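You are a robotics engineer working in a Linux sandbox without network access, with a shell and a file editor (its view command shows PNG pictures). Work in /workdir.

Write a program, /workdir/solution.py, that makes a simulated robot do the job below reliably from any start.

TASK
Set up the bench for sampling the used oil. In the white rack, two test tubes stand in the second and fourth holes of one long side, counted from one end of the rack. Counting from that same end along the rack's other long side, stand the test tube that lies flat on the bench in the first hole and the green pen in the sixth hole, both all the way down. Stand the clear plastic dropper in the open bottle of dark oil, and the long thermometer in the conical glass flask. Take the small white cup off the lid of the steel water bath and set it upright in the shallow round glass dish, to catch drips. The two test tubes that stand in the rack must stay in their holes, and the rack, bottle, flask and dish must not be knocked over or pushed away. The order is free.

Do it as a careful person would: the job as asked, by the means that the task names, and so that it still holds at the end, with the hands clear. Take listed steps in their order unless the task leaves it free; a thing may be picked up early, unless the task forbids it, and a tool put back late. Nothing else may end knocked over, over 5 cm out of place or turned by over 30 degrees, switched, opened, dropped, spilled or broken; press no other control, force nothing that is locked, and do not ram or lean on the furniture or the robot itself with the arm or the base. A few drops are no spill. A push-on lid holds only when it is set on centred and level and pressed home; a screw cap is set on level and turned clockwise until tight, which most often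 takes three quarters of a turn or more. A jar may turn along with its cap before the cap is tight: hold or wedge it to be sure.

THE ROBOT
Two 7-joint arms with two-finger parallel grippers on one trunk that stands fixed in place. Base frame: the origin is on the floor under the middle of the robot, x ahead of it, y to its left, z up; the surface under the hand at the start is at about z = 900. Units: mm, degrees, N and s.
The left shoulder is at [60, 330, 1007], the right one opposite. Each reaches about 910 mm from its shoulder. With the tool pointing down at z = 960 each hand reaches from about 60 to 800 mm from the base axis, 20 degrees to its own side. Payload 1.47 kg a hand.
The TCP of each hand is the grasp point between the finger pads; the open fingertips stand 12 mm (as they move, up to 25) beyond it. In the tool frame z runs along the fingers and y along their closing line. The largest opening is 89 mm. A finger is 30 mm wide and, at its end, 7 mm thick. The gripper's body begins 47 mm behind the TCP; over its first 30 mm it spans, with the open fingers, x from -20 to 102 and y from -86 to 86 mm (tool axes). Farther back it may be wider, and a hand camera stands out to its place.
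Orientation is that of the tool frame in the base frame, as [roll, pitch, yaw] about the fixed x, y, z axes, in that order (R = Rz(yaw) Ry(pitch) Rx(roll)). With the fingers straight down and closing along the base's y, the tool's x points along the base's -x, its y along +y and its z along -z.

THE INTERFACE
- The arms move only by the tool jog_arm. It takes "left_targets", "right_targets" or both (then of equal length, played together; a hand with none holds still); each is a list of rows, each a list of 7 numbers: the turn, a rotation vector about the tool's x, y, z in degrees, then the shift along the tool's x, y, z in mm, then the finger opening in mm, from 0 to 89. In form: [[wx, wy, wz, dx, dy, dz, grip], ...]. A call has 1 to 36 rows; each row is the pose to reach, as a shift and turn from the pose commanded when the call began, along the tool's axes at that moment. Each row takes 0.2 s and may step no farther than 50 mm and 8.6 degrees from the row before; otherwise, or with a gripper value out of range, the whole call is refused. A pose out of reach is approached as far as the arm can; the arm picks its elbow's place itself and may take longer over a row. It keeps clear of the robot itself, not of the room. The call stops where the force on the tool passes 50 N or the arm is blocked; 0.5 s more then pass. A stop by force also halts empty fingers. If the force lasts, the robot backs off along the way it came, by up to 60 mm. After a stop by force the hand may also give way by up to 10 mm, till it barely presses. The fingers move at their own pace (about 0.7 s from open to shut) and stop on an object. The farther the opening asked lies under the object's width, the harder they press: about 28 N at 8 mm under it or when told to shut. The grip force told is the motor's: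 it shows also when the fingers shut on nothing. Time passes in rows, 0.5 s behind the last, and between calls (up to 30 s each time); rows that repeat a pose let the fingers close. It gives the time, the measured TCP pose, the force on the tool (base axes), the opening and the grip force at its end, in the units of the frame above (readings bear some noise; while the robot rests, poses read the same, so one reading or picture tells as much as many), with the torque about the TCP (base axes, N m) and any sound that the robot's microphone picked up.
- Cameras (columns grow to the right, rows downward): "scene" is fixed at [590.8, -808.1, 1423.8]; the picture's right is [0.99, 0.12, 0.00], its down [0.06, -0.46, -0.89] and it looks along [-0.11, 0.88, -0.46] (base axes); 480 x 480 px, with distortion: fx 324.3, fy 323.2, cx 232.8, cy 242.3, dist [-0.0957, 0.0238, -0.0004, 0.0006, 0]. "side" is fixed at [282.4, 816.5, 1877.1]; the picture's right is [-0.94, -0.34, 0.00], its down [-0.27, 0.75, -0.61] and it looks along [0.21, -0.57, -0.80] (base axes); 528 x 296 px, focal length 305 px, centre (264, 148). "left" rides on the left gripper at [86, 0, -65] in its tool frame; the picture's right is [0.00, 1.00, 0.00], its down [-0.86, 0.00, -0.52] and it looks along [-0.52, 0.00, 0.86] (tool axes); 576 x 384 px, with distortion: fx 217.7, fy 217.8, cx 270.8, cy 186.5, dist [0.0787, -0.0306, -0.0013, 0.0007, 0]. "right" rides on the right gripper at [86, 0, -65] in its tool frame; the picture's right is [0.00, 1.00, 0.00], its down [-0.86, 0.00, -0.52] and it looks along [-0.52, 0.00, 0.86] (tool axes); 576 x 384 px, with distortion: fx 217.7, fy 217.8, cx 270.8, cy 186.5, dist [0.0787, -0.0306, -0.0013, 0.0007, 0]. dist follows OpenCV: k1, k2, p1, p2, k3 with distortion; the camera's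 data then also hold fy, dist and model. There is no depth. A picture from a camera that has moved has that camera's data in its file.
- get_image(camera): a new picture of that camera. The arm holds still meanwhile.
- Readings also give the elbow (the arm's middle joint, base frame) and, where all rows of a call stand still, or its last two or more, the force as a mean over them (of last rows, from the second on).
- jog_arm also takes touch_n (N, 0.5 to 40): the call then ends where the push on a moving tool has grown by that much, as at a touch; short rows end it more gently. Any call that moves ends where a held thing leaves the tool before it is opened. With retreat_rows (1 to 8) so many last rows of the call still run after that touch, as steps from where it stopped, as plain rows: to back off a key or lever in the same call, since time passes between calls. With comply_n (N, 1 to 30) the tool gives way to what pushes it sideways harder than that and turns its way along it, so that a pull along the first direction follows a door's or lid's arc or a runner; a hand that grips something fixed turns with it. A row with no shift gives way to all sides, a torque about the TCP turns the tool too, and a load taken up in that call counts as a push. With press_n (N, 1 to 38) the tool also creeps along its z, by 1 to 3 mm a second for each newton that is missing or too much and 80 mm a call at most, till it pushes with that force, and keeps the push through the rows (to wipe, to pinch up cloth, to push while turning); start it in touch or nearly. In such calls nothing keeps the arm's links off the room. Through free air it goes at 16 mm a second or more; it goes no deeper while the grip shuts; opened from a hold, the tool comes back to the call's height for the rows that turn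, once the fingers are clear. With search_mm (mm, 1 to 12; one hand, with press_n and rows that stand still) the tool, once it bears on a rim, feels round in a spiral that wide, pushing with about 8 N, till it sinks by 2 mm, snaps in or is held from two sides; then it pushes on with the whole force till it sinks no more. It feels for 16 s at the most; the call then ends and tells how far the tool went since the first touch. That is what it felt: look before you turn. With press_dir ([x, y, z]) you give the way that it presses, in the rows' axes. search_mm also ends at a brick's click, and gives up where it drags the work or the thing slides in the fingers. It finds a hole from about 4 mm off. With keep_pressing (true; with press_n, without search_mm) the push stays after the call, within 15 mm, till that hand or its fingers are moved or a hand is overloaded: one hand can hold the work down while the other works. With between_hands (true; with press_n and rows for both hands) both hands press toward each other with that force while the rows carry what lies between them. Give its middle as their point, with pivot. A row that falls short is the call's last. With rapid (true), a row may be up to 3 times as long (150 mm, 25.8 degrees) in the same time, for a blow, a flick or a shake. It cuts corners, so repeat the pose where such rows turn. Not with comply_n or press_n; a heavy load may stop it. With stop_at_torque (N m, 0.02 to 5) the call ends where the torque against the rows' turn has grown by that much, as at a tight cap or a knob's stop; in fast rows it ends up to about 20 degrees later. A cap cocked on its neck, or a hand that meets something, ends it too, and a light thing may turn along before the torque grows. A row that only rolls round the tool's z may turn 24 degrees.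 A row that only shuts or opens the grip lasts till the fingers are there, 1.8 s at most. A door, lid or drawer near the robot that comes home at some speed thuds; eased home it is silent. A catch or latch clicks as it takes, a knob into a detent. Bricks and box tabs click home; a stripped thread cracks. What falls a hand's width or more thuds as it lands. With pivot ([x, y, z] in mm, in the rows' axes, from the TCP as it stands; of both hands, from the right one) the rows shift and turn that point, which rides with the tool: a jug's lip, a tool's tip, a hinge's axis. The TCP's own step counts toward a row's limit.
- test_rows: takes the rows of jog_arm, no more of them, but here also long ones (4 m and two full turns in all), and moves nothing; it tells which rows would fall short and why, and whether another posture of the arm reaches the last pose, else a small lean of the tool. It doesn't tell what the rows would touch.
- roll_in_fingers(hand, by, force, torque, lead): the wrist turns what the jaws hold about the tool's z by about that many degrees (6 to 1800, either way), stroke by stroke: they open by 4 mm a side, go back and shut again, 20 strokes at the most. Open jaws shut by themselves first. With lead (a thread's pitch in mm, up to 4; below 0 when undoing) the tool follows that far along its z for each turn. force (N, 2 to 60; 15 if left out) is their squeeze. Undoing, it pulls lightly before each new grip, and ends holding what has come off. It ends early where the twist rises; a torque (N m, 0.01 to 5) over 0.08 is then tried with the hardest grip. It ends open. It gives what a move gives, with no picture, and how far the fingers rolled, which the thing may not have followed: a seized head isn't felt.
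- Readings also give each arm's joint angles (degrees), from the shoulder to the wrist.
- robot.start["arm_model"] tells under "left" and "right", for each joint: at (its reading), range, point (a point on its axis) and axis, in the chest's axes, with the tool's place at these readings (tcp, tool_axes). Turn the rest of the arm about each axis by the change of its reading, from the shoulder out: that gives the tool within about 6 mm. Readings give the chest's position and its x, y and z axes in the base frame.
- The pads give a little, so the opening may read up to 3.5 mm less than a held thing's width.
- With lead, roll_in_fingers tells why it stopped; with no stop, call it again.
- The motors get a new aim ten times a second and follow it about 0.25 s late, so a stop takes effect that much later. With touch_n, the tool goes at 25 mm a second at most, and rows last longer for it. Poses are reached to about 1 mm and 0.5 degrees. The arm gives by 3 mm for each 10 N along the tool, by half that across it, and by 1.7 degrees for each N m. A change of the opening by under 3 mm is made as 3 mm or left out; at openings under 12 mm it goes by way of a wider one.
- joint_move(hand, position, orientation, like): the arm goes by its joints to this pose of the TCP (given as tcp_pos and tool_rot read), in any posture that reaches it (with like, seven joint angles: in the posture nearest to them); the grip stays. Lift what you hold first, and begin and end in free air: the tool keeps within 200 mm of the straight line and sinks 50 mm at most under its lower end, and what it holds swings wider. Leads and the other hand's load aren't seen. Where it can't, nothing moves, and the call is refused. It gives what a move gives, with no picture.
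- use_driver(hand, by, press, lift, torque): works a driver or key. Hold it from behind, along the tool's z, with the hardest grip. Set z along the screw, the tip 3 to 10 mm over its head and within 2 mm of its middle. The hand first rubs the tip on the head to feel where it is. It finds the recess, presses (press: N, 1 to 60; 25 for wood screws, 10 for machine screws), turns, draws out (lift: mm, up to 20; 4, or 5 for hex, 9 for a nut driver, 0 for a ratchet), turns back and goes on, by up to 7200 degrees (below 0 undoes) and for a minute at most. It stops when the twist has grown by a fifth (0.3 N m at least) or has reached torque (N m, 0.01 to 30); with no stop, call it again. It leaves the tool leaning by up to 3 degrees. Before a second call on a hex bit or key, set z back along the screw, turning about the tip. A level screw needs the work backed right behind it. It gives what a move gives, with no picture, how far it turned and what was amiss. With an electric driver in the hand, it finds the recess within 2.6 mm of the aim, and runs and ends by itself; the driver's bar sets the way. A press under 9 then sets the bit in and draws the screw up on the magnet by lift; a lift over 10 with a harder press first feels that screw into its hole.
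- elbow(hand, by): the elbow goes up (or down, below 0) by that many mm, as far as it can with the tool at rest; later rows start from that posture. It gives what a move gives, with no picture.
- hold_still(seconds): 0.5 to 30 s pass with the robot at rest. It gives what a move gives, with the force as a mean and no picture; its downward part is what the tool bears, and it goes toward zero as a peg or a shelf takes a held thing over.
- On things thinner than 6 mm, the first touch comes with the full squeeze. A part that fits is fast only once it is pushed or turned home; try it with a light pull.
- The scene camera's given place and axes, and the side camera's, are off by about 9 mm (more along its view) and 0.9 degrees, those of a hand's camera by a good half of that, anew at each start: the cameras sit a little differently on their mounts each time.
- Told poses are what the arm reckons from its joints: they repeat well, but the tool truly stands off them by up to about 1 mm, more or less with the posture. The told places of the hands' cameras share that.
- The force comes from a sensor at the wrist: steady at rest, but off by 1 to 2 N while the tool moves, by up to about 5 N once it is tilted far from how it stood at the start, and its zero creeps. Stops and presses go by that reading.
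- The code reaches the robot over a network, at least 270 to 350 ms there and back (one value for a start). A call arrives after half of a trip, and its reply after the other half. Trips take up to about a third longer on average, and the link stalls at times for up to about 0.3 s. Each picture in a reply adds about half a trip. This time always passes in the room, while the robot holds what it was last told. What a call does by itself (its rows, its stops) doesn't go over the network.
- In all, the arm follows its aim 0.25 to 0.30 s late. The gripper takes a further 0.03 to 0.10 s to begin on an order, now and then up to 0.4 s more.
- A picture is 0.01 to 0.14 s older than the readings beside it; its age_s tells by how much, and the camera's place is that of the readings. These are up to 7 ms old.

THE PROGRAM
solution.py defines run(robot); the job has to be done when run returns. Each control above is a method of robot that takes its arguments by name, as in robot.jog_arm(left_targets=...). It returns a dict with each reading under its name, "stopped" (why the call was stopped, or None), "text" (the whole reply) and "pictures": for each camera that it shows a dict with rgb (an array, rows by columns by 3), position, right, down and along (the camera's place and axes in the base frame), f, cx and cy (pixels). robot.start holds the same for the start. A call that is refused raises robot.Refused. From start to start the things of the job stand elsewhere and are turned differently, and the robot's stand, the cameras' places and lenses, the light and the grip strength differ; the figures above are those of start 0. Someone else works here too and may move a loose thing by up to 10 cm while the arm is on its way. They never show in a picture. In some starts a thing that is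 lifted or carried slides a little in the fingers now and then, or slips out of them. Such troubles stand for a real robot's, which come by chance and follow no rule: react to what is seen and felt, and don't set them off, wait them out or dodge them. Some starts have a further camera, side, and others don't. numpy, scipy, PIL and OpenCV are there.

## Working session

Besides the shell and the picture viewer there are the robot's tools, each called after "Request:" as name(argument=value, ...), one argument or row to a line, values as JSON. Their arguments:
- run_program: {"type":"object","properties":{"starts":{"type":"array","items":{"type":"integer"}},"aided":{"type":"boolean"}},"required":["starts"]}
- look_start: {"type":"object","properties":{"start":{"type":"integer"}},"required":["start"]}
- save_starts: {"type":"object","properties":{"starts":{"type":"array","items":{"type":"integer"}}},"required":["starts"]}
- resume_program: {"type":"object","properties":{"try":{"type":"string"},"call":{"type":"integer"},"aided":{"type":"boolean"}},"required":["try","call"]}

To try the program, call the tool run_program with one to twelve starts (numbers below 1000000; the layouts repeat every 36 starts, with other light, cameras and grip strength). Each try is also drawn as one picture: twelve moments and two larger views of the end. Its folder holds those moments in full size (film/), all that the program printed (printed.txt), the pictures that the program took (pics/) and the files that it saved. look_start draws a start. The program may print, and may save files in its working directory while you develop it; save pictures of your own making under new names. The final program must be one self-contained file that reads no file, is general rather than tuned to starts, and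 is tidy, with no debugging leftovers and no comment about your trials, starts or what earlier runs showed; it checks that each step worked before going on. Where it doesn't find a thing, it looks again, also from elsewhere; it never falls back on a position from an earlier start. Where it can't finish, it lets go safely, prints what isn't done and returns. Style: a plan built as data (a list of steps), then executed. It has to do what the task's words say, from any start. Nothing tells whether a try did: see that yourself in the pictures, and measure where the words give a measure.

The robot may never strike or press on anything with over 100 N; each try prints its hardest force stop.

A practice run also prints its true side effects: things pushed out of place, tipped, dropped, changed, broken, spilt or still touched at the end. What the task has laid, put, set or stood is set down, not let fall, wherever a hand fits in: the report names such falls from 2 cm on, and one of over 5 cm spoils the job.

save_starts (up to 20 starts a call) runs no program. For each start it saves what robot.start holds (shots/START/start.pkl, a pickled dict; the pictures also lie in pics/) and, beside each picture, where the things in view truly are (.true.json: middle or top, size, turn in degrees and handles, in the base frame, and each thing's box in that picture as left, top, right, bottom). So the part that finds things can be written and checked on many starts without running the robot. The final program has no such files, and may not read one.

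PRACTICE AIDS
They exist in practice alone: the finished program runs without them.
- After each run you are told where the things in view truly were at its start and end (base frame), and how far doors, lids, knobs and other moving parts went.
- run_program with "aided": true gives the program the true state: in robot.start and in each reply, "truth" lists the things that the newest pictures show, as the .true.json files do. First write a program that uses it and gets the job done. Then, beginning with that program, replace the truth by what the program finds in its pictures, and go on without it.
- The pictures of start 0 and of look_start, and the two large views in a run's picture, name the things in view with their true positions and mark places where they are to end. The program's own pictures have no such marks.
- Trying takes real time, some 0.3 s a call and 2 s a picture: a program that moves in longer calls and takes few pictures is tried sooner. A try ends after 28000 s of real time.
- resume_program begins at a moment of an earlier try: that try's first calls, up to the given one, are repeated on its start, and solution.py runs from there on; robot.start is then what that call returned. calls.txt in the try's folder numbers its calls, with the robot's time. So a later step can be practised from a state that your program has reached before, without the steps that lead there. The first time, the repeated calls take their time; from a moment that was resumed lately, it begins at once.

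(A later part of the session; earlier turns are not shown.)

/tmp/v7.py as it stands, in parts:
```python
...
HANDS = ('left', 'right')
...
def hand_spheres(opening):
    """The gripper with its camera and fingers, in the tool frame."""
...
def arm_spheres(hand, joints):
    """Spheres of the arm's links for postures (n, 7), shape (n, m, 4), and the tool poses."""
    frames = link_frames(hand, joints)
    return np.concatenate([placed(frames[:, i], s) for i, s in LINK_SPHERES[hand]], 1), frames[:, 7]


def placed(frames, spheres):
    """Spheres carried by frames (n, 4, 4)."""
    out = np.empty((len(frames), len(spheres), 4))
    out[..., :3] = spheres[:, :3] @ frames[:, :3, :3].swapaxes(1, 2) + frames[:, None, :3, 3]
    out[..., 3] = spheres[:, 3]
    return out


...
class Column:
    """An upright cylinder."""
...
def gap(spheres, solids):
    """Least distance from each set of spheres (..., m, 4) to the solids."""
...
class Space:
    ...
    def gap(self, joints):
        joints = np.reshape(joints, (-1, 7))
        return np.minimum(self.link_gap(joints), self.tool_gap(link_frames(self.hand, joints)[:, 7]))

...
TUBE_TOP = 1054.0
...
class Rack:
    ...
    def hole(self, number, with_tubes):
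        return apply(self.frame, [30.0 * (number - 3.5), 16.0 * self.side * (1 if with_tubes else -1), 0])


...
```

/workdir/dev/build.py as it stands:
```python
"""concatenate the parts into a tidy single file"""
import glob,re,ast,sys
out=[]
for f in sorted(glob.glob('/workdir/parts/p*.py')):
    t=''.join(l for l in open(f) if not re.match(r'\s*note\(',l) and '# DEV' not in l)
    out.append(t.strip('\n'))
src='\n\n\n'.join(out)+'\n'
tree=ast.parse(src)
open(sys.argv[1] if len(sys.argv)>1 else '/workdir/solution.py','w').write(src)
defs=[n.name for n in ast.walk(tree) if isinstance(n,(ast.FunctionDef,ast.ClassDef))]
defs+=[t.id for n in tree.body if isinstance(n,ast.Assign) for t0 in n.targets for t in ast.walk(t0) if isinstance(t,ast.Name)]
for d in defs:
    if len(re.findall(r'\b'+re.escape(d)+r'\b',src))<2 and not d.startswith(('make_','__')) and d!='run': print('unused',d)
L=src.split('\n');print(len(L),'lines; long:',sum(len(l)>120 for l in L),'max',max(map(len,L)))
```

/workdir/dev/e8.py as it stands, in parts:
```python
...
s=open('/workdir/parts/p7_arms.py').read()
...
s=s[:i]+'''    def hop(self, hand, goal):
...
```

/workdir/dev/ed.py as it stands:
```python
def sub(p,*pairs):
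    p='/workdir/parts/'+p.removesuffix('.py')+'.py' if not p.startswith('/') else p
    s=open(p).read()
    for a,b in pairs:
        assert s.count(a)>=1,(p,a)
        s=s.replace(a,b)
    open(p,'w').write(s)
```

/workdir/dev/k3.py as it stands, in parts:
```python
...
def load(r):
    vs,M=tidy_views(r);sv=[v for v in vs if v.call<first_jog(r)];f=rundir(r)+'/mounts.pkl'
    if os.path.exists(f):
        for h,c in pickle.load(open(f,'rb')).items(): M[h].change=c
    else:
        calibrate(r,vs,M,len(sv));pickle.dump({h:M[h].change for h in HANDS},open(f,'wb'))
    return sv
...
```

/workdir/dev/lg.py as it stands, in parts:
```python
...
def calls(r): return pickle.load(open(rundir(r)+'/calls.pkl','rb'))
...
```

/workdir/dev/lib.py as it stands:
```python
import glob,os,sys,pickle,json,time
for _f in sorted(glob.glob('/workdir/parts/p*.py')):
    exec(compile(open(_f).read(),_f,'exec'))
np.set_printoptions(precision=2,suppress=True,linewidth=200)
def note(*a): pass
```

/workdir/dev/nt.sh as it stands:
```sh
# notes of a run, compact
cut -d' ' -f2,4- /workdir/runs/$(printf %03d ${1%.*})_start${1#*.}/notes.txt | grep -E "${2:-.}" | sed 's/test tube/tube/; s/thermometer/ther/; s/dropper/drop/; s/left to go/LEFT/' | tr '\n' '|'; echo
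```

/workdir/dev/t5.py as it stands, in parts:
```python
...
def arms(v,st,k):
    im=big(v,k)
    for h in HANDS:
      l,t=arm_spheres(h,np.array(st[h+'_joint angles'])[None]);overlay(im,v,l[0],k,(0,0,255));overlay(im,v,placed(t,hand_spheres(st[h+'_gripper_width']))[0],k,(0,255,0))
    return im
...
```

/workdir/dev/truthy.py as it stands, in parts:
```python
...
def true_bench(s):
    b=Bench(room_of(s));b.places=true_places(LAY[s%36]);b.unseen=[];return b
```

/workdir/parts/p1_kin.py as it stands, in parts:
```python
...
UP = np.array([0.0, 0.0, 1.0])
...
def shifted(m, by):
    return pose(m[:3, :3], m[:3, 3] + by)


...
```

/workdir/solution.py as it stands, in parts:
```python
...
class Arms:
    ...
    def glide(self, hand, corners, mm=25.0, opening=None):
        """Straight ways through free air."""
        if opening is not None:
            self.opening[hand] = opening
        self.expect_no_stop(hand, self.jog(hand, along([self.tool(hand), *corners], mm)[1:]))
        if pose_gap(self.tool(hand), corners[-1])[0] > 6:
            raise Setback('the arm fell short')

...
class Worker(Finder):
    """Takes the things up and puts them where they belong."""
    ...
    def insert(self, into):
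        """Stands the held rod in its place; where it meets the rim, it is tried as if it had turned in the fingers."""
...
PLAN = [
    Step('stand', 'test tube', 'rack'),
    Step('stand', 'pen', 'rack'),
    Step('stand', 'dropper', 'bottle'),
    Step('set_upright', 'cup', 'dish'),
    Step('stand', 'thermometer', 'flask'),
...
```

```bash
cd /workdir/dev; python - <<'EOF'
from ed import sub
sub('p93_work',('''                back = shifted(back, max(left, 0.0) * axis)
                return arms.glide(hand, [back, shifted(back, np.clip(78 - left, 1, 60) * UP)], 15.0)
''','''                return arms.glide(hand, [shifted(back, max(left, rise) * axis) for rise in (0.0, 60.0)], 15.0)
'''))
EOF
grep -n "def between" -A10 ../parts/p1_kin.py
cat > stub_ther.txt <<'EOF'
import sys
sys.path.insert(0,'/workdir/dev')
import aid,lib
from aid import run
lib.PLAN[:]=lib.PLAN[4:]
EOF
cp stub_ther.txt ../solution.py
```

```text
137:def between(a, b, mm=25.0, degrees=6.0):
138-    """Poses on the straight way from a (left out) to b."""
139-    distance, angle = pose_gap(a, b)
140-    n = max(1, int(np.ceil(max(distance / mm, angle / degrees))))
141-    spin = Rotation.from_matrix(a[:3, :3].T @ b[:3, :3]).as_rotvec()
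142-    return [pose(a[:3, :3] @ Rotation.from_rotvec(spin * k / n).as_matrix(),
143-                 a[:3, 3] + (b[:3, 3] - a[:3, 3]) * k / n) for k in range(1, n + 1)]
144-
145-
146-def along(corners, mm=25.0, degrees=6.0):
147-    """Poses on the straight ways from corner to corner, the first one included."""
```

Request:
run_program(
  starts=[564,563,501,520,525,472,608,450],
)

```text
start 564: the program ran to its end; ended at 266 s after 135 calls; force stops 0; side effects: none; picture: runs/037_start564/film.png
truly, at the start (base frame, mm): pen middle [451.0, -384.0, 905.0], turned 49.0 degrees; rk top [678.0, -173.0, 904.0], turned -60.0 degrees; dropper middle [430.0, -188.0, 907.0], turned -117.0 degrees; used engine oil bottle middle [629.0, -352.0, 966.0], turned 67.0 degrees; lab thermometer middle [370.0, -124.0, 905.0], turned -90.0 degrees; conical flask middle [873.0, -299.0, 972.0], turned 173.0 degrees; test tube middle [480.0, 46.0, 908.0], turned -159.0 degrees; rk top [602.0, -43.0, 904.0], turned -60.0 degrees; small white cup middle [569.0, 635.0, 1198.0], turned -90.0 degrees; petri dish middle [439.0, 168.0, 907.0], turned -68.0 degrees; test tube middle [641.0, -51.0, 979.0], turned 174.0 degrees; test tube middle [671.0, -104.0, 979.0], turned 174.0 degrees; warming bath return hose middle [673.0, 330.0, 1283.0]; test tube rack middle [654.0, -100.0, 937.0], turned -60.0 degrees; steel bath lid middle [565.0, 460.0, 1207.0], turned -90.0 degrees; warming bath cord middle [892.0, 117.0, 1148.0]
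truly, at the end (base frame, mm): pen middle [451.0, -384.0, 905.0], turned 49.0 degrees; rk top [678.0, -173.0, 904.0], turned -60.0 degrees; dropper middle [430.0, -188.0, 907.0], turned -117.0 degrees; used engine oil bottle middle [629.0, -352.0, 966.0], turned 67.0 degrees; lab thermometer middle [863.0, -295.0, 1054.0], turned 173.0 degrees; conical flask middle [873.0, -299.0, 972.0], turned 173.0 degrees; test tube middle [480.0, 46.0, 908.0], turned -159.0 degrees; rk top [602.0, -43.0, 904.0], turned -60.0 degrees; small white cup middle [569.0, 635.0, 1198.0], turned -90.0 degrees; petri dish middle [439.0, 168.0, 907.0], turned -68.0 degrees; test tube middle [641.0, -51.0, 979.0], turned 174.0 degrees; test tube middle [671.0, -104.0, 979.0], turned 174.0 degrees
truly, parts that move: warming bath socket flap turns from 0 (shut) to 115 (open) degrees: 28.3 at the start, 28.3 to 28.3 on the way, 28.3 at the end; centrifuge speed knob turns from 0 (shut) to 270 (open) degrees: 0 at the start, 0 to 0 on the way, 0 at the end; centrifuge lid turns from 0 (shut) to 100 (open) degrees: -0 at the start, -0 to -0 on the way, -0 at the end; centrifuge power button slides from 0 (shut) to 2 (open) mm: -0 at the start, -0 to -0 on the way, -0 at the end; rotameter valve turns from 0 (shut) to 270 (open) degrees: 0 at the start, 0 to 0 on the way, 0 at the end; air pump knob turns from 0 (shut) to 270 (open) degrees: 0 at the start, 0 to 0 on the way, 0 at the end
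real 709 in calls 585

start 563: the program ran to its end; ended at 231 s after 118 calls; force stops 0; side effects: none; picture: runs/037_start563/film.png
truly, at the start (base frame, mm): pen middle [389.0, -124.0, 905.0], turned -96.0 degrees; rk top [686.0, -95.0, 904.0], turned -97.0 degrees; dropper middle [584.0, -32.0, 907.0], turned -133.0 degrees; used engine oil bottle middle [643.0, -262.0, 966.0], turned 155.0 degrees; lab thermometer middle [446.0, -56.0, 905.0], turned 92.0 degrees; conical flask middle [935.0, -218.0, 972.0], turned 68.0 degrees; test tube middle [569.0, 129.0, 908.0], turned -41.0 degrees; rk top [705.0, 55.0, 904.0], turned -97.0 degrees; small white cup middle [620.0, 685.0, 1198.0], turned -90.0 degrees; petri dish middle [426.0, 455.0, 907.0], turned 83.0 degrees; test tube middle [730.0, 24.0, 979.0], turned 137.0 degrees; test tube middle [722.0, -35.0, 979.0], turned 137.0 degrees; warming bath return hose middle [723.0, 380.0, 1283.0]
truly, at the end (base frame, mm): pen middle [389.0, -124.0, 905.0], turned -96.0 degrees; rk top [686.0, -95.0, 904.0], turned -97.0 degrees; dropper middle [584.0, -32.0, 907.0], turned -133.0 degrees; used engine oil bottle middle [643.0, -262.0, 966.0], turned 155.0 degrees; lab thermometer middle [925.0, -214.0, 1047.0], turned 163.0 degrees; conical flask middle [935.0, -218.0, 972.0], turned 68.0 degrees; test tube middle [569.0, 129.0, 908.0], turned -41.0 degrees; rk top [705.0, 55.0, 904.0], turned -97.0 degrees; small white cup middle [620.0, 685.0, 1198.0], turned -90.0 degrees; petri dish middle [426.0, 455.0, 907.0], turned 83.0 degrees; test tube middle [730.0, 24.0, 979.0], turned 137.0 degrees; test tube middle [722.0, -35.0, 979.0], turned 137.0 degrees
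truly, parts that move: air pump knob turns from 0 (shut) to 270 (open) degrees: 0 at the start, 0 to 0 on the way, 0 at the end; centrifuge speed knob turns from 0 (shut) to 270 (open) degrees: 0 at the start, 0 to 0 on the way, 0 at the end; centrifuge power button slides from 0 (shut) to 2 (open) mm: -0 at the start, -0 to -0 on the way, -0 at the end; centrifuge lid turns from 0 (shut) to 100 (open) degrees: -0 at the start, -0 to -0 on the way, -0 at the end; warming bath socket flap turns from 0 (shut) to 115 (open) degrees: 28.3 at the start, 28.3 to 28.3 on the way, 28.3 at the end; spare socket flap turns from 0 (shut) to 115 (open) degrees: -0 at the start, -0 to -0 on the way, -0 at the end
real 679 in calls 551

start 501: the program ran to its end; ended at 238 s after 121 calls; force stops 0; side effects: none; picture: runs/037_start501/film.png
truly, at the start (base frame, mm): pen middle [604.0, -282.0, 905.0], turned 48.0 degrees; rk top [664.0, -131.0, 904.0], turned -145.0 degrees; dropper middle [469.0, -388.0, 907.0], turned -131.0 degrees; used engine oil bottle middle [709.0, -278.0, 966.0], turned 176.0 degrees; lab thermometer middle [470.0, -77.0, 905.0], turned -90.0 degrees; conical flask middle [909.0, -233.0, 972.0], turned 123.0 degrees; test tube middle [542.0, -5.0, 908.0], turned -61.0 degrees; rk top [788.0, -45.0, 904.0], turned -145.0 degrees; small white cup middle [670.0, 635.0, 1198.0], turned -90.0 degrees; petri dish middle [564.0, 185.0, 907.0], turned 144.0 degrees; test tube middle [782.0, -84.0, 979.0], turned 89.0 degrees; test tube middle [733.0, -118.0, 979.0], turned 89.0 degrees
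truly, at the end (base frame, mm): pen middle [604.0, -282.0, 905.0], turned 48.0 degrees; rk top [664.0, -131.0, 904.0], turned -145.0 degrees; dropper middle [469.0, -388.0, 907.0], turned -131.0 degrees; used engine oil bottle middle [709.0, -278.0, 966.0], turned 176.0 degrees; lab thermometer middle [899.0, -237.0, 1053.0], turned -162.0 degrees; conical flask middle [909.0, -233.0, 972.0], turned 123.0 degrees; test tube middle [542.0, -5.0, 908.0], turned -61.0 degrees; rk top [788.0, -45.0, 904.0], turned -145.0 degrees; small white cup middle [670.0, 635.0, 1198.0], turned -90.0 degrees; petri dish middle [564.0, 185.0, 907.0], turned 144.0 degrees; test tube middle [782.0, -84.0, 979.0], turned 89.0 degrees; test tube middle [733.0, -118.0, 979.0], turned 89.0 degrees
truly, parts that move: warming bath socket flap turns from 0 (shut) to 115 (open) degrees: 28.3 at the start, 28.3 to 28.3 on the way, 28.3 at the end; rotameter valve turns from 0 (shut) to 270 (open) degrees: 0 at the start, 0 to 0 on the way, 0 at the end; warming bath switch turns from -10 (shut) to 10 (open) degrees: 10 at the start, 10 to 10 on the way, 10 at the end; air pump knob turns from 0 (shut) to 270 (open) degrees: 0 at the start, 0 to 0 on the way, 0 at the end; centrifuge speed knob turns from 0 (shut) to 270 (open) degrees: 0 at the start, 0 to 0 on the way, 0 at the end; centrifuge lid turns from 0 (shut) to 100 (open) degrees: -0 at the start, -0 to -0 on the way, -0 at the end; centrifuge power button slides from 0 (shut) to 2 (open) mm: -0 at the start, -0 to -0 on the way, -0 at the end; warming bath temperature knob turns from 0 (shut) to 270 (open) degrees: 98 at the start, 98 to 98 on the way, 98 at the end
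real 674 in calls 523

start 520: the program ran to its end; ended at 244 s after 120 calls; force stops 0; side effects: none; picture: runs/037_start520/film.png
truly, at the start (base frame, mm): pen middle [597.0, 313.0, 905.0], turned -116.0 degrees; rk top [783.0, 496.0, 904.0], turned -56.0 degrees; dropper middle [499.0, 239.0, 907.0], turned -66.0 degrees; used engine oil bottle middle [754.0, 251.0, 966.0], turned 107.0 degrees; lab thermometer middle [377.0, 180.0, 905.0], turned 151.0 degrees; conical flask middle [796.0, 385.0, 972.0], turned 48.0 degrees; test tube middle [487.0, 562.0, 908.0], turned 137.0 degrees; rk top [698.0, 621.0, 904.0], turned -56.0 degrees; small white cup middle [-11.0, 887.0, 1198.0], turned -45.0 degrees; petri dish middle [240.0, 442.0, 907.0], turned 66.0 degrees; test tube middle [737.0, 615.0, 979.0], turned 178.0 degrees; test tube middle [771.0, 565.0, 979.0], turned 178.0 degrees
truly, at the end (base frame, mm): pen middle [597.0, 313.0, 905.0], turned -116.0 degrees; rk top [783.0, 496.0, 904.0], turned -56.0 degrees; dropper middle [499.0, 239.0, 907.0], turned -66.0 degrees; used engine oil bottle middle [754.0, 251.0, 966.0], turned 107.0 degrees; lab thermometer middle [787.0, 391.0, 1054.0], turned 143.0 degrees; conical flask middle [796.0, 385.0, 972.0], turned 48.0 degrees; test tube middle [487.0, 562.0, 908.0], turned 137.0 degrees; rk top [698.0, 621.0, 904.0], turned -56.0 degrees; small white cup middle [-11.0, 887.0, 1198.0], turned -45.0 degrees; petri dish middle [240.0, 442.0, 907.0], turned 66.0 degrees; test tube middle [737.0, 615.0, 979.0], turned 178.0 degrees; test tube middle [771.0, 565.0, 979.0], turned 178.0 degrees; warming bath return hose middle [277.0, 745.0, 1283.0]; steel bath lid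 middle [109.0, 760.0, 1207.0], turned -45.0 degrees
truly, parts that move: warming bath socket flap turns from 0 (shut) to 115 (open) degrees: 28.3 at the start, 28.3 to 28.3 on the way, 28.3 at the end; spare socket flap turns from 0 (shut) to 115 (open) degrees: -0 at the start, -0 to -0 on the way, -0 at the end; centrifuge lid turns from 0 (shut) to 100 (open) degrees: -0 at the start, -0 to -0 on the way, -0 at the end; rotameter valve turns from 0 (shut) to 270 (open) degrees: 0 at the start, 0 to 0 on the way, 0 at the end; air pump knob turns from 0 (shut) to 270 (open) degrees: 0 at the start, 0 to 0 on the way, 0 at the end; centrifuge speed knob turns from 0 (shut) to 270 (open) degrees: 0 at the start, 0 to 0 on the way, 0 at the end; centrifuge power button slides from 0 (shut) to 2 (open) mm: -0 at the start, -0 to -0 on the way, -0 at the end
real 793 in calls 615

start 525: the program ran to its end; ended at 255 s after 127 calls; force stops 0; side effects: none; picture: runs/037_start525/film.png
truly, at the start (base frame, mm): pen middle [745.0, -510.0, 905.0], turned -109.0 degrees; rk top [642.0, -440.0, 904.0], turned -77.0 degrees; dropper middle [577.0, -702.0, 907.0], turned -78.0 degrees; used engine oil bottle middle [502.0, -669.0, 966.0], turned -107.0 degrees; lab thermometer middle [458.0, -441.0, 905.0], turned 101.0 degrees; conical flask middle [895.0, -443.0, 972.0], turned 43.0 degrees; test tube middle [481.0, -205.0, 908.0], turned 108.0 degrees; rk top [609.0, -293.0, 904.0], turned -77.0 degrees; small white cup middle [619.0, 335.0, 1198.0], turned -90.0 degrees; petri dish middle [413.0, 175.0, 907.0], turned -101.0 degrees; test tube middle [643.0, -313.0, 979.0], turned 157.0 degrees; test tube middle [656.0, -372.0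, 979.0], turned 157.0 degrees; steel bath lid middle [615.0, 160.0, 1207.0], turned -90.0 degrees; warming bath return hose middle [723.0, 30.0, 1283.0]
truly, at the end (base frame, mm): pen middle [745.0, -510.0, 905.0], turned -109.0 degrees; rk top [642.0, -440.0, 904.0], turned -77.0 degrees; dropper middle [577.0, -702.0, 907.0], turned -78.0 degrees; used engine oil bottle middle [502.0, -669.0, 966.0], turned -107.0 degrees; lab thermometer middle [885.0, -447.0, 1053.0], turned -153.0 degrees; conical flask middle [895.0, -443.0, 972.0], turned 43.0 degrees; test tube middle [481.0, -205.0, 908.0], turned 108.0 degrees; rk top [609.0, -293.0, 904.0], turned -77.0 degrees; small white cup middle [619.0, 335.0, 1198.0], turned -90.0 degrees; petri dish middle [413.0, 175.0, 907.0], turned -101.0 degrees; test tube middle [643.0, -313.0, 979.0], turned 157.0 degrees; test tube middle [656.0, -372.0, 979.0], turned 157.0 degrees; air pump knob middle [468.0, 503.0, 1004.0], turned to 0.0 degrees (shut 0.0, open 270.0)
truly, parts that move: rotameter valve turns from 0 (shut) to 270 (open) degrees: 0 at the start, 0 to 0 on the way, 0 at the end; centre boss thumb screw turns from 0 (shut) to 180 (open) degrees: -0 at the start, -0 to -0 on the way, -0 at the end; air pump knob turns from 0 (shut) to 270 (open) degrees: 0 at the start, 0 to 0 on the way, 0 at the end; centrifuge speed knob turns from 0 (shut) to 270 (open) degrees: 0 at the start, 0 to 0 on the way, 0 at the end; centrifuge lid turns from 0 (shut) to 100 (open) degrees: -0 at the start, -0 to -0 on the way, -0 at the end; centrifuge power button slides from 0 (shut) to 2 (open) mm: -0 at the start, -0 to -0 on the way, -0 at the end; warming bath socket flap turns from 0 (shut) to 115 (open) degrees: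 28.3 at the start, 28.3 to 28.3 on the way, 28.3 at the end; spare socket flap turns from 0 (shut) to 115 (open) degrees: -0 at the start, -0 to -0 on the way, -0 at the end
real 782 in calls 594

start 472: the program ran to its end; ended at 273 s after 131 calls; force stops 0; side effects: none; picture: runs/037_start472/film.png
truly, at the start (base frame, mm): pen middle [566.0, -175.0, 905.0], turned -77.0 degrees; rk top [679.0, -198.0, 904.0], turned -81.0 degrees; dropper middle [451.0, -408.0, 907.0], turned -22.0 degrees; used engine oil bottle middle [464.0, -264.0, 966.0], turned -95.0 degrees; lab thermometer middle [351.0, -30.0, 905.0], turned -102.0 degrees; conical flask middle [809.0, -242.0, 972.0], turned -64.0 degrees; test tube middle [538.0, -38.0, 908.0], turned -32.0 degrees; rk top [657.0, -49.0, 904.0], turned -81.0 degrees; small white cup middle [570.0, 585.0, 1198.0], turned -90.0 degrees; petri dish middle [360.0, 411.0, 907.0], turned 87.0 degrees; test tube middle [690.0, -71.0, 979.0], turned 153.0 degrees; test tube middle [699.0, -131.0, 979.0], turned 153.0 degrees; warming bath return hose middle [673.0, 280.0, 1283.0]; steel bath lid middle [565.0, 410.0, 1207.0], turned -90.0 degrees
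truly, at the end (base frame, mm): pen middle [566.0, -175.0, 905.0], turned -77.0 degrees; rk top [679.0, -198.0, 904.0], turned -81.0 degrees; dropper middle [451.0, -408.0, 907.0], turned -22.0 degrees; used engine oil bottle middle [464.0, -264.0, 966.0], turned -95.0 degrees; lab thermometer middle [808.0, -253.0, 1054.0], turned -86.0 degrees; conical flask middle [809.0, -242.0, 972.0], turned -64.0 degrees; test tube middle [538.0, -38.0, 908.0], turned -32.0 degrees; rk top [657.0, -49.0, 904.0], turned -81.0 degrees; small white cup middle [570.0, 585.0, 1198.0], turned -90.0 degrees; petri dish middle [360.0, 411.0, 907.0], turned 87.0 degrees; test tube middle [690.0, -71.0, 979.0], turned 153.0 degrees; test tube middle [699.0, -131.0, 979.0], turned 153.0 degrees
truly, parts that move: rotameter valve turns from 0 (shut) to 270 (open) degrees: 0 at the start, 0 to 0 on the way, 0 at the end; air pump knob turns from 0 (shut) to 270 (open) degrees: 0 at the start, 0 to 0 on the way, 0 at the end; centrifuge speed knob turns from 0 (shut) to 270 (open) degrees: 0 at the start, 0 to 0 on the way, 0 at the end; centrifuge lid turns from 0 (shut) to 100 (open) degrees: -0 at the start, -0 to -0 on the way, -0 at the end; warming bath socket flap turns from 0 (shut) to 115 (open) degrees: 28.3 at the start, 28.3 to 28.3 on the way, 28.3 at the end; spare socket flap turns from 0 (shut) to 115 (open) degrees: -0 at the start, -0 to -0 on the way, -0 at the end; centrifuge power button slides from 0 (shut) to 2 (open) mm: -0 at the start, -0 to -0 on the way, -0 at the end; warming bath switch turns from -10 (shut) to 10 (open) degrees: 10 at the start, 10 to 10 on the way, 10 at the end
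real 737 in calls 597

start 608: the program ran to its end; ended at 310 s after 141 calls; force stops 0; side effects: none; picture: runs/037_start608/film.png
truly, at the start (base frame, mm): pen middle [371.0, -470.0, 905.0], turned 42.0 degrees; rk top [413.0, -655.0, 904.0], turned -130.0 degrees; dropper middle [190.0, -747.0, 907.0], turned 136.0 degrees; used engine oil bottle middle [243.0, -617.0, 966.0], turned 90.0 degrees; lab thermometer middle [155.0, -511.0, 905.0], turned 53.0 degrees; conical flask middle [279.0, -881.0, 972.0], turned -43.0 degrees; test tube middle [588.0, -411.0, 908.0], turned -44.0 degrees; rk top [509.0, -539.0, 904.0], turned -130.0 degrees; small white cup middle [887.0, -60.0, 1198.0], turned -135.0 degrees; petri dish middle [630.0, -67.0, 907.0], turned 170.0 degrees; test tube middle [514.0, -578.0, 979.0], turned 104.0 degrees; test tube middle [476.0, -625.0, 979.0], turned 104.0 degrees
truly, at the end (base frame, mm): pen middle [371.0, -470.0, 905.0], turned 42.0 degrees; rk top [413.0, -655.0, 904.0], turned -130.0 degrees; dropper middle [190.0, -747.0, 907.0], turned 136.0 degrees; used engine oil bottle middle [243.0, -617.0, 966.0], turned 90.0 degrees; lab thermometer middle [287.0, -889.0, 1053.0], turned -39.0 degrees; conical flask middle [279.0, -881.0, 972.0], turned -43.0 degrees; test tube middle [588.0, -411.0, 908.0], turned -44.0 degrees; rk top [509.0, -539.0, 904.0], turned -130.0 degrees; small white cup middle [887.0, -60.0, 1198.0], turned -135.0 degrees; petri dish middle [630.0, -67.0, 907.0], turned 170.0 degrees; test tube middle [514.0, -578.0, 979.0], turned 104.0 degrees; test tube middle [476.0, -625.0, 979.0], turned 104.0 degrees
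truly, parts that move: rotameter valve turns from 0 (shut) to 270 (open) degrees: 0 at the start, 0 to 0 on the way, 0 at the end; air pump knob turns from 0 (shut) to 270 (open) degrees: 0 at the start, 0 to 0 on the way, 0 at the end; centrifuge lid turns from 0 (shut) to 100 (open) degrees: -0 at the start, -0 to -0 on the way, -0 at the end; centrifuge speed knob turns from 0 (shut) to 270 (open) degrees: 0 at the start, 0 to 0 on the way, 0 at the end; centrifuge power button slides from 0 (shut) to 2 (open) mm: -0 at the start, -0 to -0 on the way, -0 at the end; warming bath socket flap turns from 0 (shut) to 115 (open) degrees: 28.3 at the start, 28.3 to 28.3 on the way, 28.3 at the end
real 1008 in calls 787

start 450: the program ran to its end; ended at 304 s after 154 calls; force stops 0; side effects: none; picture: runs/037_start450/film.png
truly, at the start (base frame, mm): pen middle [535.0, -335.0, 905.0], turned 90.0 degrees; rk top [616.0, -156.0, 904.0], turned -133.0 degrees; dropper middle [456.0, -398.0, 907.0], turned -110.0 degrees; used engine oil bottle middle [591.0, -384.0, 966.0], turned -103.0 degrees; lab thermometer middle [490.0, 24.0, 905.0], turned -105.0 degrees; conical flask middle [859.0, -235.0, 972.0], turned -106.0 degrees; test tube middle [396.0, -5.0, 908.0], turned -107.0 degrees; rk top [719.0, -46.0, 904.0], turned -133.0 degrees; small white cup middle [619.0, 635.0, 1198.0], turned -90.0 degrees; petri dish middle [417.0, 321.0, 907.0], turned -105.0 degrees; test tube middle [722.0, -85.0, 979.0], turned 101.0 degrees; test tube middle [681.0, -129.0, 979.0], turned 101.0 degrees; warming bath return hose middle [723.0, 330.0, 1283.0]; steel bath lid middle [615.0, 460.0, 1207.0], turned -90.0 degrees
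truly, at the end (base frame, mm): pen middle [535.0, -335.0, 905.0], turned 90.0 degrees; rk top [616.0, -157.0, 904.0], turned -133.0 degrees; dropper middle [456.0, -398.0, 907.0], turned -110.0 degrees; used engine oil bottle middle [591.0, -384.0, 966.0], turned -103.0 degrees; lab thermometer middle [848.0, -236.0, 1054.0], turned -177.0 degrees; conical flask middle [859.0, -235.0, 972.0], turned -106.0 degrees; test tube middle [396.0, -5.0, 908.0], turned -107.0 degrees; rk top [719.0, -46.0, 904.0], turned -133.0 degrees; small white cup middle [619.0, 635.0, 1198.0], turned -90.0 degrees; petri dish middle [417.0, 321.0, 907.0], turned -105.0 degrees; test tube middle [722.0, -85.0, 979.0], turned 100.0 degrees; test tube middle [687.0, -135.0, 979.0], turned -21.0 degrees
truly, parts that move: warming bath switch turns from -10 (shut) to 10 (open) degrees: 10 at the start, 10 to 10 on the way, 10 at the end; warming bath temperature knob turns from 0 (shut) to 270 (open) degrees: 98 at the start, 98 to 98 on the way, 98 at the end; rotameter valve turns from 0 (shut) to 270 (open) degrees: 0 at the start, 0 to 0 on the way, 0 at the end; air pump knob turns from 0 (shut) to 270 (open) degrees: 0 at the start, 0 to 0 on the way, 0 at the end; centrifuge speed knob turns from 0 (shut) to 270 (open) degrees: 0 at the start, 0 to 0 on the way, 0 at the end; centrifuge power button slides from 0 (shut) to 2 (open) mm: -0 at the start, -0 to -0 on the way, -0 at the end; centrifuge lid turns from 0 (shut) to 100 (open) degrees: -0 at the start, -0 to -0 on the way, -0 at the end; warming bath socket flap turns from 0 (shut) to 115 (open) degrees: 28.3 at the start, 28.3 to 28.3 on the way, 28.3 at the end
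real 818 in calls 655
```

```bash
cd /workdir; cp dev/bak/solution_v6.py solution.py; for s in 564 563 501 520 525 472 608 450; do echo -n "$s: "; bash dev/nt.sh 37.$s 'grasp|shift|grip|left to go|STOP|SETB|in place|stands|over|lies'; done
```

```text
564: v21 over bottle 0.48 0.48|v21 grasp ther 17.8 right g195 p0|v22 lies ther e-0,1.5,-0d 0.87|v23 lies ther e-1,0.5,-0d 0.90|v23 grip ther -0.70 10.6|v24 stands flask e1.1 0.37 1.8|v25 over flask 0.00 0.01|v26 LEFT ther 0.00 -0.20|v27 in place ther 0.83|
563: v17 grasp ther 25.3 right g220 p0|v18 lies ther e-1,2.3,-1d 0.93|v19 lies ther e-0,0.8,-1d 0.83|v19 grip ther -0.50 10.7|v20 stands flask e0.4 0.52 2.4|v21 over flask 0.00 0.00|v22 LEFT ther 0.00 -0.50|v23 in place ther 0.70|
501: v18 over bottle 0.67 0.67|v18 grasp ther 21.5 right g195 p6|v19 lies ther e-0,-0.4,-0d 0.87|v20 lies ther e1,-0.4,-0d 0.93|v20 grip ther -0.63 10.9|v21 stands flask e1.7 0.46 2.7|v22 over flask 0.08 0.13|v23 LEFT ther 0.00 -0.04|v24 in place ther 0.67|
520: v19 over bottle 0.44 0.44|v19 grasp ther 25.0 left g195 p0|v20 lies ther e-0,-0.1,-0d 0.80|v21 lies ther e1,-0.1,-1d 0.78|v21 grip ther -0.60 10.8|v22 stands flask e0.7 0.52 0.83|v23 over flask 0.00 0.00|v24 LEFT ther 0.00 0.20|v25 in place ther 0.75|
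525: v19 over bottle 0.47 0.47|v19 grasp ther 23.1 right g220 p0|v20 lies ther e1,0.6,-0d 0.88|v21 lies ther e1,0.6,-1d 0.88|v21 grip ther -0.80 10.9|v22 stands flask e1.8 0.45 1.1|v23 over flask 0.00 0.00|v24 LEFT ther 0.00 1.6|v25 in place ther 0.52|
472: v19 over bottle 0.62 0.62|v19 grasp ther 16.9 right g195 p0|v20 lies ther e2,0.5,-1d 0.92|v21 lies ther e4,0.0,-0d 0.86|v21 grip ther -0.40 10.9|v22 stands flask e1.7 0.47 1.4|v23 over flask 0.00 0.01|v24 LEFT ther 0.00 1.4|v25 in place ther 0.53|
608: v19 over bottle 0.70 0.70|v19 grasp ther 54.5 right g255 p12|v19 shift ther 67.0 right g21 p-18 cf|v20 lies ther e-2,0.5,-0d 0.82|v21 lies ther e1,-0.0,-0d 0.86|v21 grip ther -0.27 10.8|v22 stands flask e3.6 0.23 4.3|v23 stands flask e2.0 0.33 1.2|v24 over flask 0.29 0.29|v25 LEFT ther 0.00 0.44|v26 in place ther 0.79|
450: v18 grasp ther 19.8 right g195 p6|v19 lies ther e-1,0.1,0d 0.92|v20 lies ther e-1,-0.4,-0d 0.90|v20 grip ther -0.73 10.8|v20 STOP stopped (right hand): the held thing left the tool; the commanded pose is now the measured one|v20 SETBACK Dropped stopped (right hand): the held thing left the tool; the commanded pose is now the measured one|v22 grasp ther 23.6 right g220 p0 cf|v23 lies ther e54,44.3,-24d 0.96|v24 lies ther e55,42.6,-23d 0.97|v24 grip ther -0.50 10.8|v25 stands flask e0.4 0.48 2.0|v26 over flask 0.00 0.00|v27 LEFT ther 0.00 3.7|v28 in place ther 0.81|
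```

```bash
cd /workdir/dev; cat > k20.py <<'EOF'
from aid import *
d='/workdir/runs/037_start450'
C=pickle.load(open(d+'/calls.pkl','rb'));B=true_bench(450)
print([l for l in open(d+'/notes.txt') if 'grip' in l or 'STOP' in l or 'left to' in l])
tubes=[Column(B.places['rack'].hole(k,True),9,TUBE_TOP) for k in (2,4)]
prev=None
for i,(n,k,r,_,_) in enumerate(C):
    if 'right_tcp_pos' not in r or n=='get_image': continue
    out=[]
    for h in HANDS:
        q=np.array(r[h+'_joint angles'])
        if prev is not None and np.abs(q-prev[h]).max()>.5:
            links,tools=arm_spheres(h,np.linspace(prev[h],q,6))
            g=gap(np.concatenate([links,placed(tools,hand_spheres(round(r[h+'_gripper_width'])))],1),tubes).min()
            if g<45 or 95<i<108: print(i+1,n,h,'gap %.0f'%g,np.round(r[h+'_tcp_pos']),'w',r[h+'_gripper_width'],r[h+'_wrist_force'],(r.get('stopped') or '')[:40])
    prev={h:np.array(r[h+'_joint angles']) for h in HANDS}
EOF
python k20.py
```

```text
['96 v20 t185 grip thermometer -0.73 10.8\n', '98 v20 t190 STOP stopped (right hand): the held thing left the tool; the commanded pose is now the measured one\n', '120 v24 t235 grip thermometer -0.50 10.8\n', '138 v27 t275 left to go thermometer 0.00 3.7\n']
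87 joint_move right gap 39 [ 662. -118. 1127.] w 30.7 [-0.7, 0.1, 0.4] 
88 joint_move right gap 43 [ 588.  -61. 1130.] w 30.7 [-0.3, 0.1, 0.0] 
97 jog_arm right gap 148 [ 474.  -20. 1092.] w 10.8 [-0.4, 0.3, 0.3] 
98 joint_move right gap 118 [ 598.  -65. 1161.] w 0.0 [-0.2, -0.4, 0.8] stopped (right hand): the held thing lef
101 joint_move right gap 116 [ 591.  -59. 1154.] w 40.1 [-0.3, -0.5, 0.5] 
102 joint_move right gap 119 [ 584.  -53. 1151.] w 40.1 [-0.1, -0.5, 0.5] 
103 joint_move right gap 119 [ 577.  -48. 1150.] w 40.1 [-0.3, -0.4, 0.5] 
104 joint_move right gap 122 [ 570.  -46. 1153.] w 40.1 [-0.3, -0.7, 0.5] 
106 joint_move right gap 130 [ 538.  -26. 1135.] w 40.1 [-0.3, -0.8, 1.1] 
107 joint_move right gap 152 [ 500.  -16. 1106.] w 40.1 [-0.4, -1.1, 1.3] 
108 joint_move right gap 177 [ 462.  -21. 1060.] w 40.1 [-1.0, -1.1, 1.4] 
```

View /workdir/runs/037_start450/film.png

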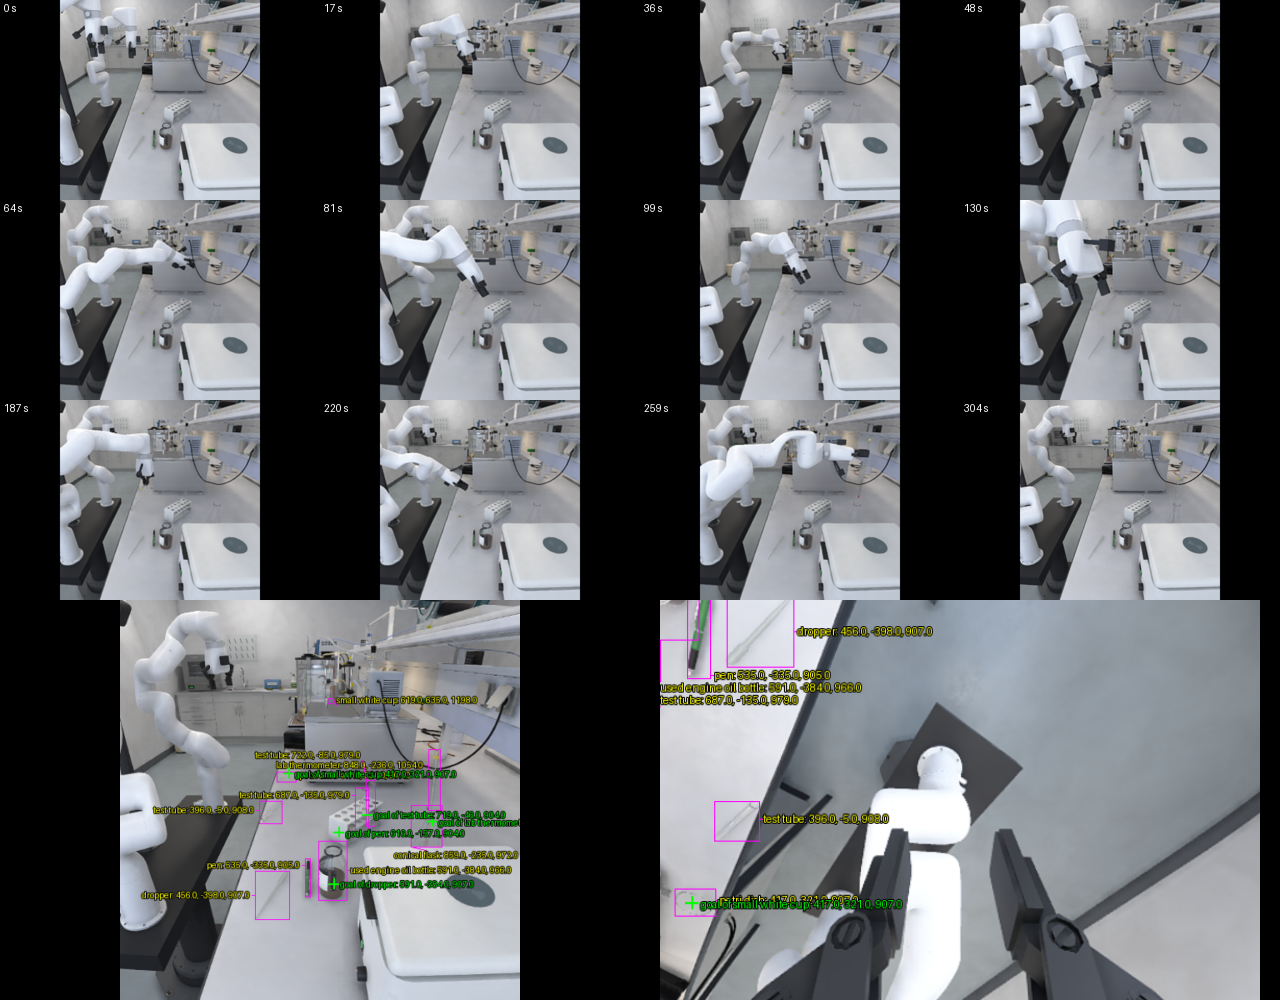

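```bash
cd /workdir; cat > dev/stub_mouth.txt <<'EOF'
import sys
sys.path.insert(0,'/workdir/dev')
import aid,lib
from aid import run
lib.PLAN[:]=[p for p in lib.PLAN if p.thing in('pen','dropper','thermometer')]
todo={'pen','dropper','thermometer'}
_hm=lib.Worker.has_moved
def hm(s,view,name):
    if s.hold and s.hold.name in todo:
        todo.discard(s.hold.name);aid.DROP[s.hold.name]=1
    return _hm(s,view,name)
lib.Worker.has_moved=hm
EOF
cp dev/stub_mouth.txt solution.py
```

```text
(no output)
```

Request:
run_program(
  starts=[563,501],
)

```text
start 563: the program ran to its end; ended at 457 s after 227 calls; force stops 0; side effects: pen was dropped, not set down; picture: runs/038_start563/film.png
truly, at the start (base frame, mm): pen middle [389.0, -124.0, 905.0], turned -96.0 degrees; rk top [686.0, -95.0, 904.0], turned -97.0 degrees; dropper middle [584.0, -32.0, 907.0], turned -133.0 degrees; used engine oil bottle middle [643.0, -262.0, 966.0], turned 155.0 degrees; lab thermometer middle [446.0, -56.0, 905.0], turned 92.0 degrees; conical flask middle [935.0, -218.0, 972.0], turned 68.0 degrees; test tube middle [569.0, 129.0, 908.0], turned -41.0 degrees; rk top [705.0, 55.0, 904.0], turned -97.0 degrees; small white cup middle [620.0, 685.0, 1198.0], turned -90.0 degrees; petri dish middle [426.0, 455.0, 907.0], turned 83.0 degrees; test tube middle [730.0, 24.0, 979.0], turned 137.0 degrees; test tube middle [722.0, -35.0, 979.0], turned 137.0 degrees; warming bath return hose middle [723.0, 380.0, 1283.0]
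truly, at the end (base frame, mm): pen middle [689.0, -96.0, 974.0], turned 171.0 degrees; rk top [686.0, -95.0, 904.0], turned -97.0 degrees; dropper middle [643.0, -258.0, 981.0], turned -83.0 degrees; used engine oil bottle middle [643.0, -262.0, 966.0], turned 155.0 degrees; lab thermometer middle [928.0, -211.0, 1048.0], turned 144.0 degrees; conical flask middle [936.0, -219.0, 972.0], turned 68.0 degrees; test tube middle [569.0, 129.0, 908.0], turned -41.0 degrees; rk top [705.0, 55.0, 904.0], turned -97.0 degrees; small white cup middle [620.0, 685.0, 1198.0], turned -90.0 degrees; petri dish middle [426.0, 455.0, 907.0], turned 83.0 degrees; test tube middle [730.0, 24.0, 979.0], turned 137.0 degrees; test tube middle [722.0, -35.0, 979.0], turned 137.0 degrees
truly, parts that move: air pump knob turns from 0 (shut) to 270 (open) degrees: 0 at the start, 0 to 0 on the way, 0 at the end; centrifuge speed knob turns from 0 (shut) to 270 (open) degrees: 0 at the start, 0 to 0 on the way, 0 at the end; centrifuge power button slides from 0 (shut) to 2 (open) mm: -0 at the start, -0 to -0 on the way, -0 at the end; centrifuge lid turns from 0 (shut) to 100 (open) degrees: -0 at the start, -0 to -0 on the way, -0 at the end; warming bath socket flap turns from 0 (shut) to 115 (open) degrees: 28.3 at the start, 28.3 to 28.3 on the way, 28.3 at the end; spare socket flap turns from 0 (shut) to 115 (open) degrees: -0 at the start, -0 to -0 on the way, -0 at the end
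108 v22 t204 LETFALL pen [664.8, -92.4, 1173.0] []
170 v29 t332 LETFALL dropper [628.4, -246.4, 1207.6] []
207 v34 t426 LETFALL thermometer [862.3, -204.0, 1312.9] []
real 1206 in calls 1086

start 501: the program ran to its end; ended at 419 s after 226 calls; force stops 0; side effects: none; picture: runs/038_start501/film.png
truly, at the start (base frame, mm): pen middle [604.0, -282.0, 905.0], turned 48.0 degrees; rk top [664.0, -131.0, 904.0], turned -145.0 degrees; dropper middle [469.0, -388.0, 907.0], turned -131.0 degrees; used engine oil bottle middle [709.0, -278.0, 966.0], turned 176.0 degrees; lab thermometer middle [470.0, -77.0, 905.0], turned -90.0 degrees; conical flask middle [909.0, -233.0, 972.0], turned 123.0 degrees; test tube middle [542.0, -5.0, 908.0], turned -61.0 degrees; rk top [788.0, -45.0, 904.0], turned -145.0 degrees; small white cup middle [670.0, 635.0, 1198.0], turned -90.0 degrees; petri dish middle [564.0, 185.0, 907.0], turned 144.0 degrees; test tube middle [782.0, -84.0, 979.0], turned 89.0 degrees; test tube middle [733.0, -118.0, 979.0], turned 89.0 degrees
truly, at the end (base frame, mm): pen middle [662.0, -123.0, 971.0], turned -107.0 degrees; rk top [664.0, -131.0, 904.0], turned -145.0 degrees; dropper middle [708.0, -277.0, 981.0], turned -25.0 degrees; used engine oil bottle middle [709.0, -278.0, 966.0], turned 176.0 degrees; lab thermometer middle [908.0, -222.0, 1053.0], turned 104.0 degrees; conical flask middle [909.0, -233.0, 972.0], turned 123.0 degrees; test tube middle [542.0, -5.0, 908.0], turned -61.0 degrees; small white cup middle [670.0, 635.0, 1198.0], turned -90.0 degrees; petri dish middle [564.0, 185.0, 907.0], turned 144.0 degrees; test tube middle [782.0, -84.0, 979.0], turned 89.0 degrees; test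 tube middle [733.0, -118.0, 979.0], turned 89.0 degrees
truly, parts that move: warming bath socket flap turns from 0 (shut) to 115 (open) degrees: 28.3 at the start, 28.3 to 28.3 on the way, 28.3 at the end; rotameter valve turns from 0 (shut) to 270 (open) degrees: 0 at the start, 0 to 0 on the way, 0 at the end; warming bath switch turns from -10 (shut) to 10 (open) degrees: 10 at the start, 10 to 10 on the way, 10 at the end; air pump knob turns from 0 (shut) to 270 (open) degrees: 0 at the start, 0 to 0 on the way, 0 at the end; centrifuge speed knob turns from 0 (shut) to 270 (open) degrees: 0 at the start, 0 to 0 on the way, 0 at the end; centrifuge lid turns from 0 (shut) to 100 (open) degrees: -0 at the start, -0 to -0 on the way, -0 at the end; centrifuge power button slides from 0 (shut) to 2 (open) mm: -0 at the start, -0 to -0 on the way, -0 at the end; warming bath temperature knob turns from 0 (shut) to 270 (open) degrees: 98 at the start, 98 to 98 on the way, 98 at the end
110 v23 t207 LETFALL pen [642.9, -130.3, 1105.6] []
147 v29 t270 LETFALL dropper [691.7, -274.0, 1187.0] []
205 v39 t388 LETFALL thermometer [887.7, -230.9, 1259.7] []
real 1153 in calls 1044
```

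```bash
cd /workdir; python dev/build.py; python dev/unused.py; cp solution.py dev/bak/solution_v7.py; cp -r parts dev/bak/ctx13_v7; diff dev/bak/solution_v6.py solution.py; for s in 563 501; do bash dev/nt.sh 38.$s 'grasp|grip|left to go|STOP|SETB|in place'; done
```

```text
2480 lines; long: 0 max 120
undefined set()
attrs never read set()
853c853
<     'thermometer': RodKind(300.0, 5.5, 5.4, (195, 175, 220, 255), (0, 12, -10, 24), 100.0),
---
>     'thermometer': RodKind(300.0, 5.5, 5.4, (195, 175, 220, 255), (0, 6, 12, -10, 24), 100.0),
984c984
< TIP_ROOM = 0.8
---
> TIP_ROOM = 0.2
1037,1038c1037,1039
<     grasps = [(2.0 * k + abs(pitch) / 4 + (pitch < 0) * 3, Grasp(grip, pitch, pitch > 35))
<               for k, grip in enumerate(kind.grips) for pitch in kind.pitches]
---
>     per_mm, per_degree = 1 / 6, 0.9 if name == 'thermometer' else 0.25  # the pads' corners hold a long rod badly
>     grasps = [(per_mm * abs(grip - kind.grips[0]) + per_degree * abs(pitch) + (pitch < 0) * 3,
>                Grasp(grip, pitch, pitch > 35)) for grip in kind.grips for pitch in kind.pitches]
1040c1041
<         grasps += [(6.0 + k, Grasp(grip, 0, True)) for k, grip in enumerate(kind.grips[2:])]
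---
>         grasps += [(cost + 2, Grasp(grasp.grip, 0, True)) for cost, grasp in grasps if not grasp.pitch and cost > 4]
1106c1107,1108
<     above, down = (pose(rotation, mouth + axis * (z - mouth[2]) / axis[2] - rotation @ held.foot)
---
>     neck = mouth - 15 * UP
>     above, down = (pose(rotation, neck + axis * (z - neck[2]) / axis[2] - rotation @ held.foot)
1124c1126
<                 ways.append((abs(off) / 25 + lean / 2 + max(fall, 0.0) / 2, corners, (straight + off, lean)))
---
>                 ways.append((abs(off) / 25 + lean / 4 + max(fall, 0.0) / 2, corners, (straight + off, lean)))
2085a2088,2090
>     def has_slipped_out(self):
>         return self.arms.width(self.hold.hand) < (3.0 if self.hold.rod else 2 * CUP_RADIUS - 4.5)
> 
2087c2092
<         if self.arms.width(self.hold.hand) < (3.0 if self.hold.rod else 2 * CUP_RADIUS - 4.5):
---
>         if self.has_slipped_out():
2186c2191
<         if landed[2, 3] - tool[2, 3] < 2.5:
---
>         if landed[2, 3] - tool[2, 3] < 3.0:
2243,2245c2248,2252
<             arms.glide(hand, [near])
<             arms.feel(hand, shifted(down, np.clip(fall, -20.0, 0.0) * axis))
<             self.check_hold()
---
>             try:
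>                 arms.glide(hand, [near])
>                 arms.feel(hand, shifted(down, np.clip(fall, -20.0, 0.0) * axis))
>             except Dropped:  # it may have fallen in; the look after the step tells
>                 arms.call('hold_still', seconds=1.0)
2247c2254
<             if left < 18:
---
>             if left < 18 or self.has_slipped_out():
2250,2251c2257
<                 back = shifted(back, max(left, 0.0) * axis)
<                 return arms.glide(hand, [back, shifted(back, 60 * UP)], 15.0)
---
>                 return arms.glide(hand, [shifted(back, max(left, rise) * axis) for rise in (0.0, 60.0)], 15.0)
v18 grasp pen 12.8 left g114 p0|v20 grip pen -0.90 12.0|v22 STOP the held thing left the tool|v22 LEFT pen 0.00 155.4|v23 in place pen 0.53|v23 grasp drop inf None None|v25 grip drop -1.0 7.1|v25 grasp drop 19.7 left g137 p12|v27 grip drop -0.97 12.8|v29 STOP the held thing left the tool|v29 LEFT drop 0.00 151.7|v30 in place drop 0.30|v30 grasp ther 34.3 right g255 p6|v32 grip ther -0.63 10.7|v34 STOP the held thing left the tool|v34 LEFT ther 0.00 161.2|v35 in place ther 0.76|
v19 grasp pen 15.8 right g114 p0|v21 grip pen -0.60 11.9|v23 STOP the held thing left the tool|v23 LEFT pen 0.00 88.0|v24 in place pen 0.45|v25 grasp drop 20.5 right g137 p0|v27 grip drop -0.50 12.9|v29 STOP the held thing left the tool|v29 LEFT drop 0.00 136.0|v30 in place drop 0.54|v31 grasp ther 26.1 right g195 p6|v35 grasp ther 27.1 right g195 p6|v37 grip ther -0.33 10.9|v39 STOP the held thing left the tool|v39 LEFT ther 0.00 158.7|v40 in place ther 0.33|
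```

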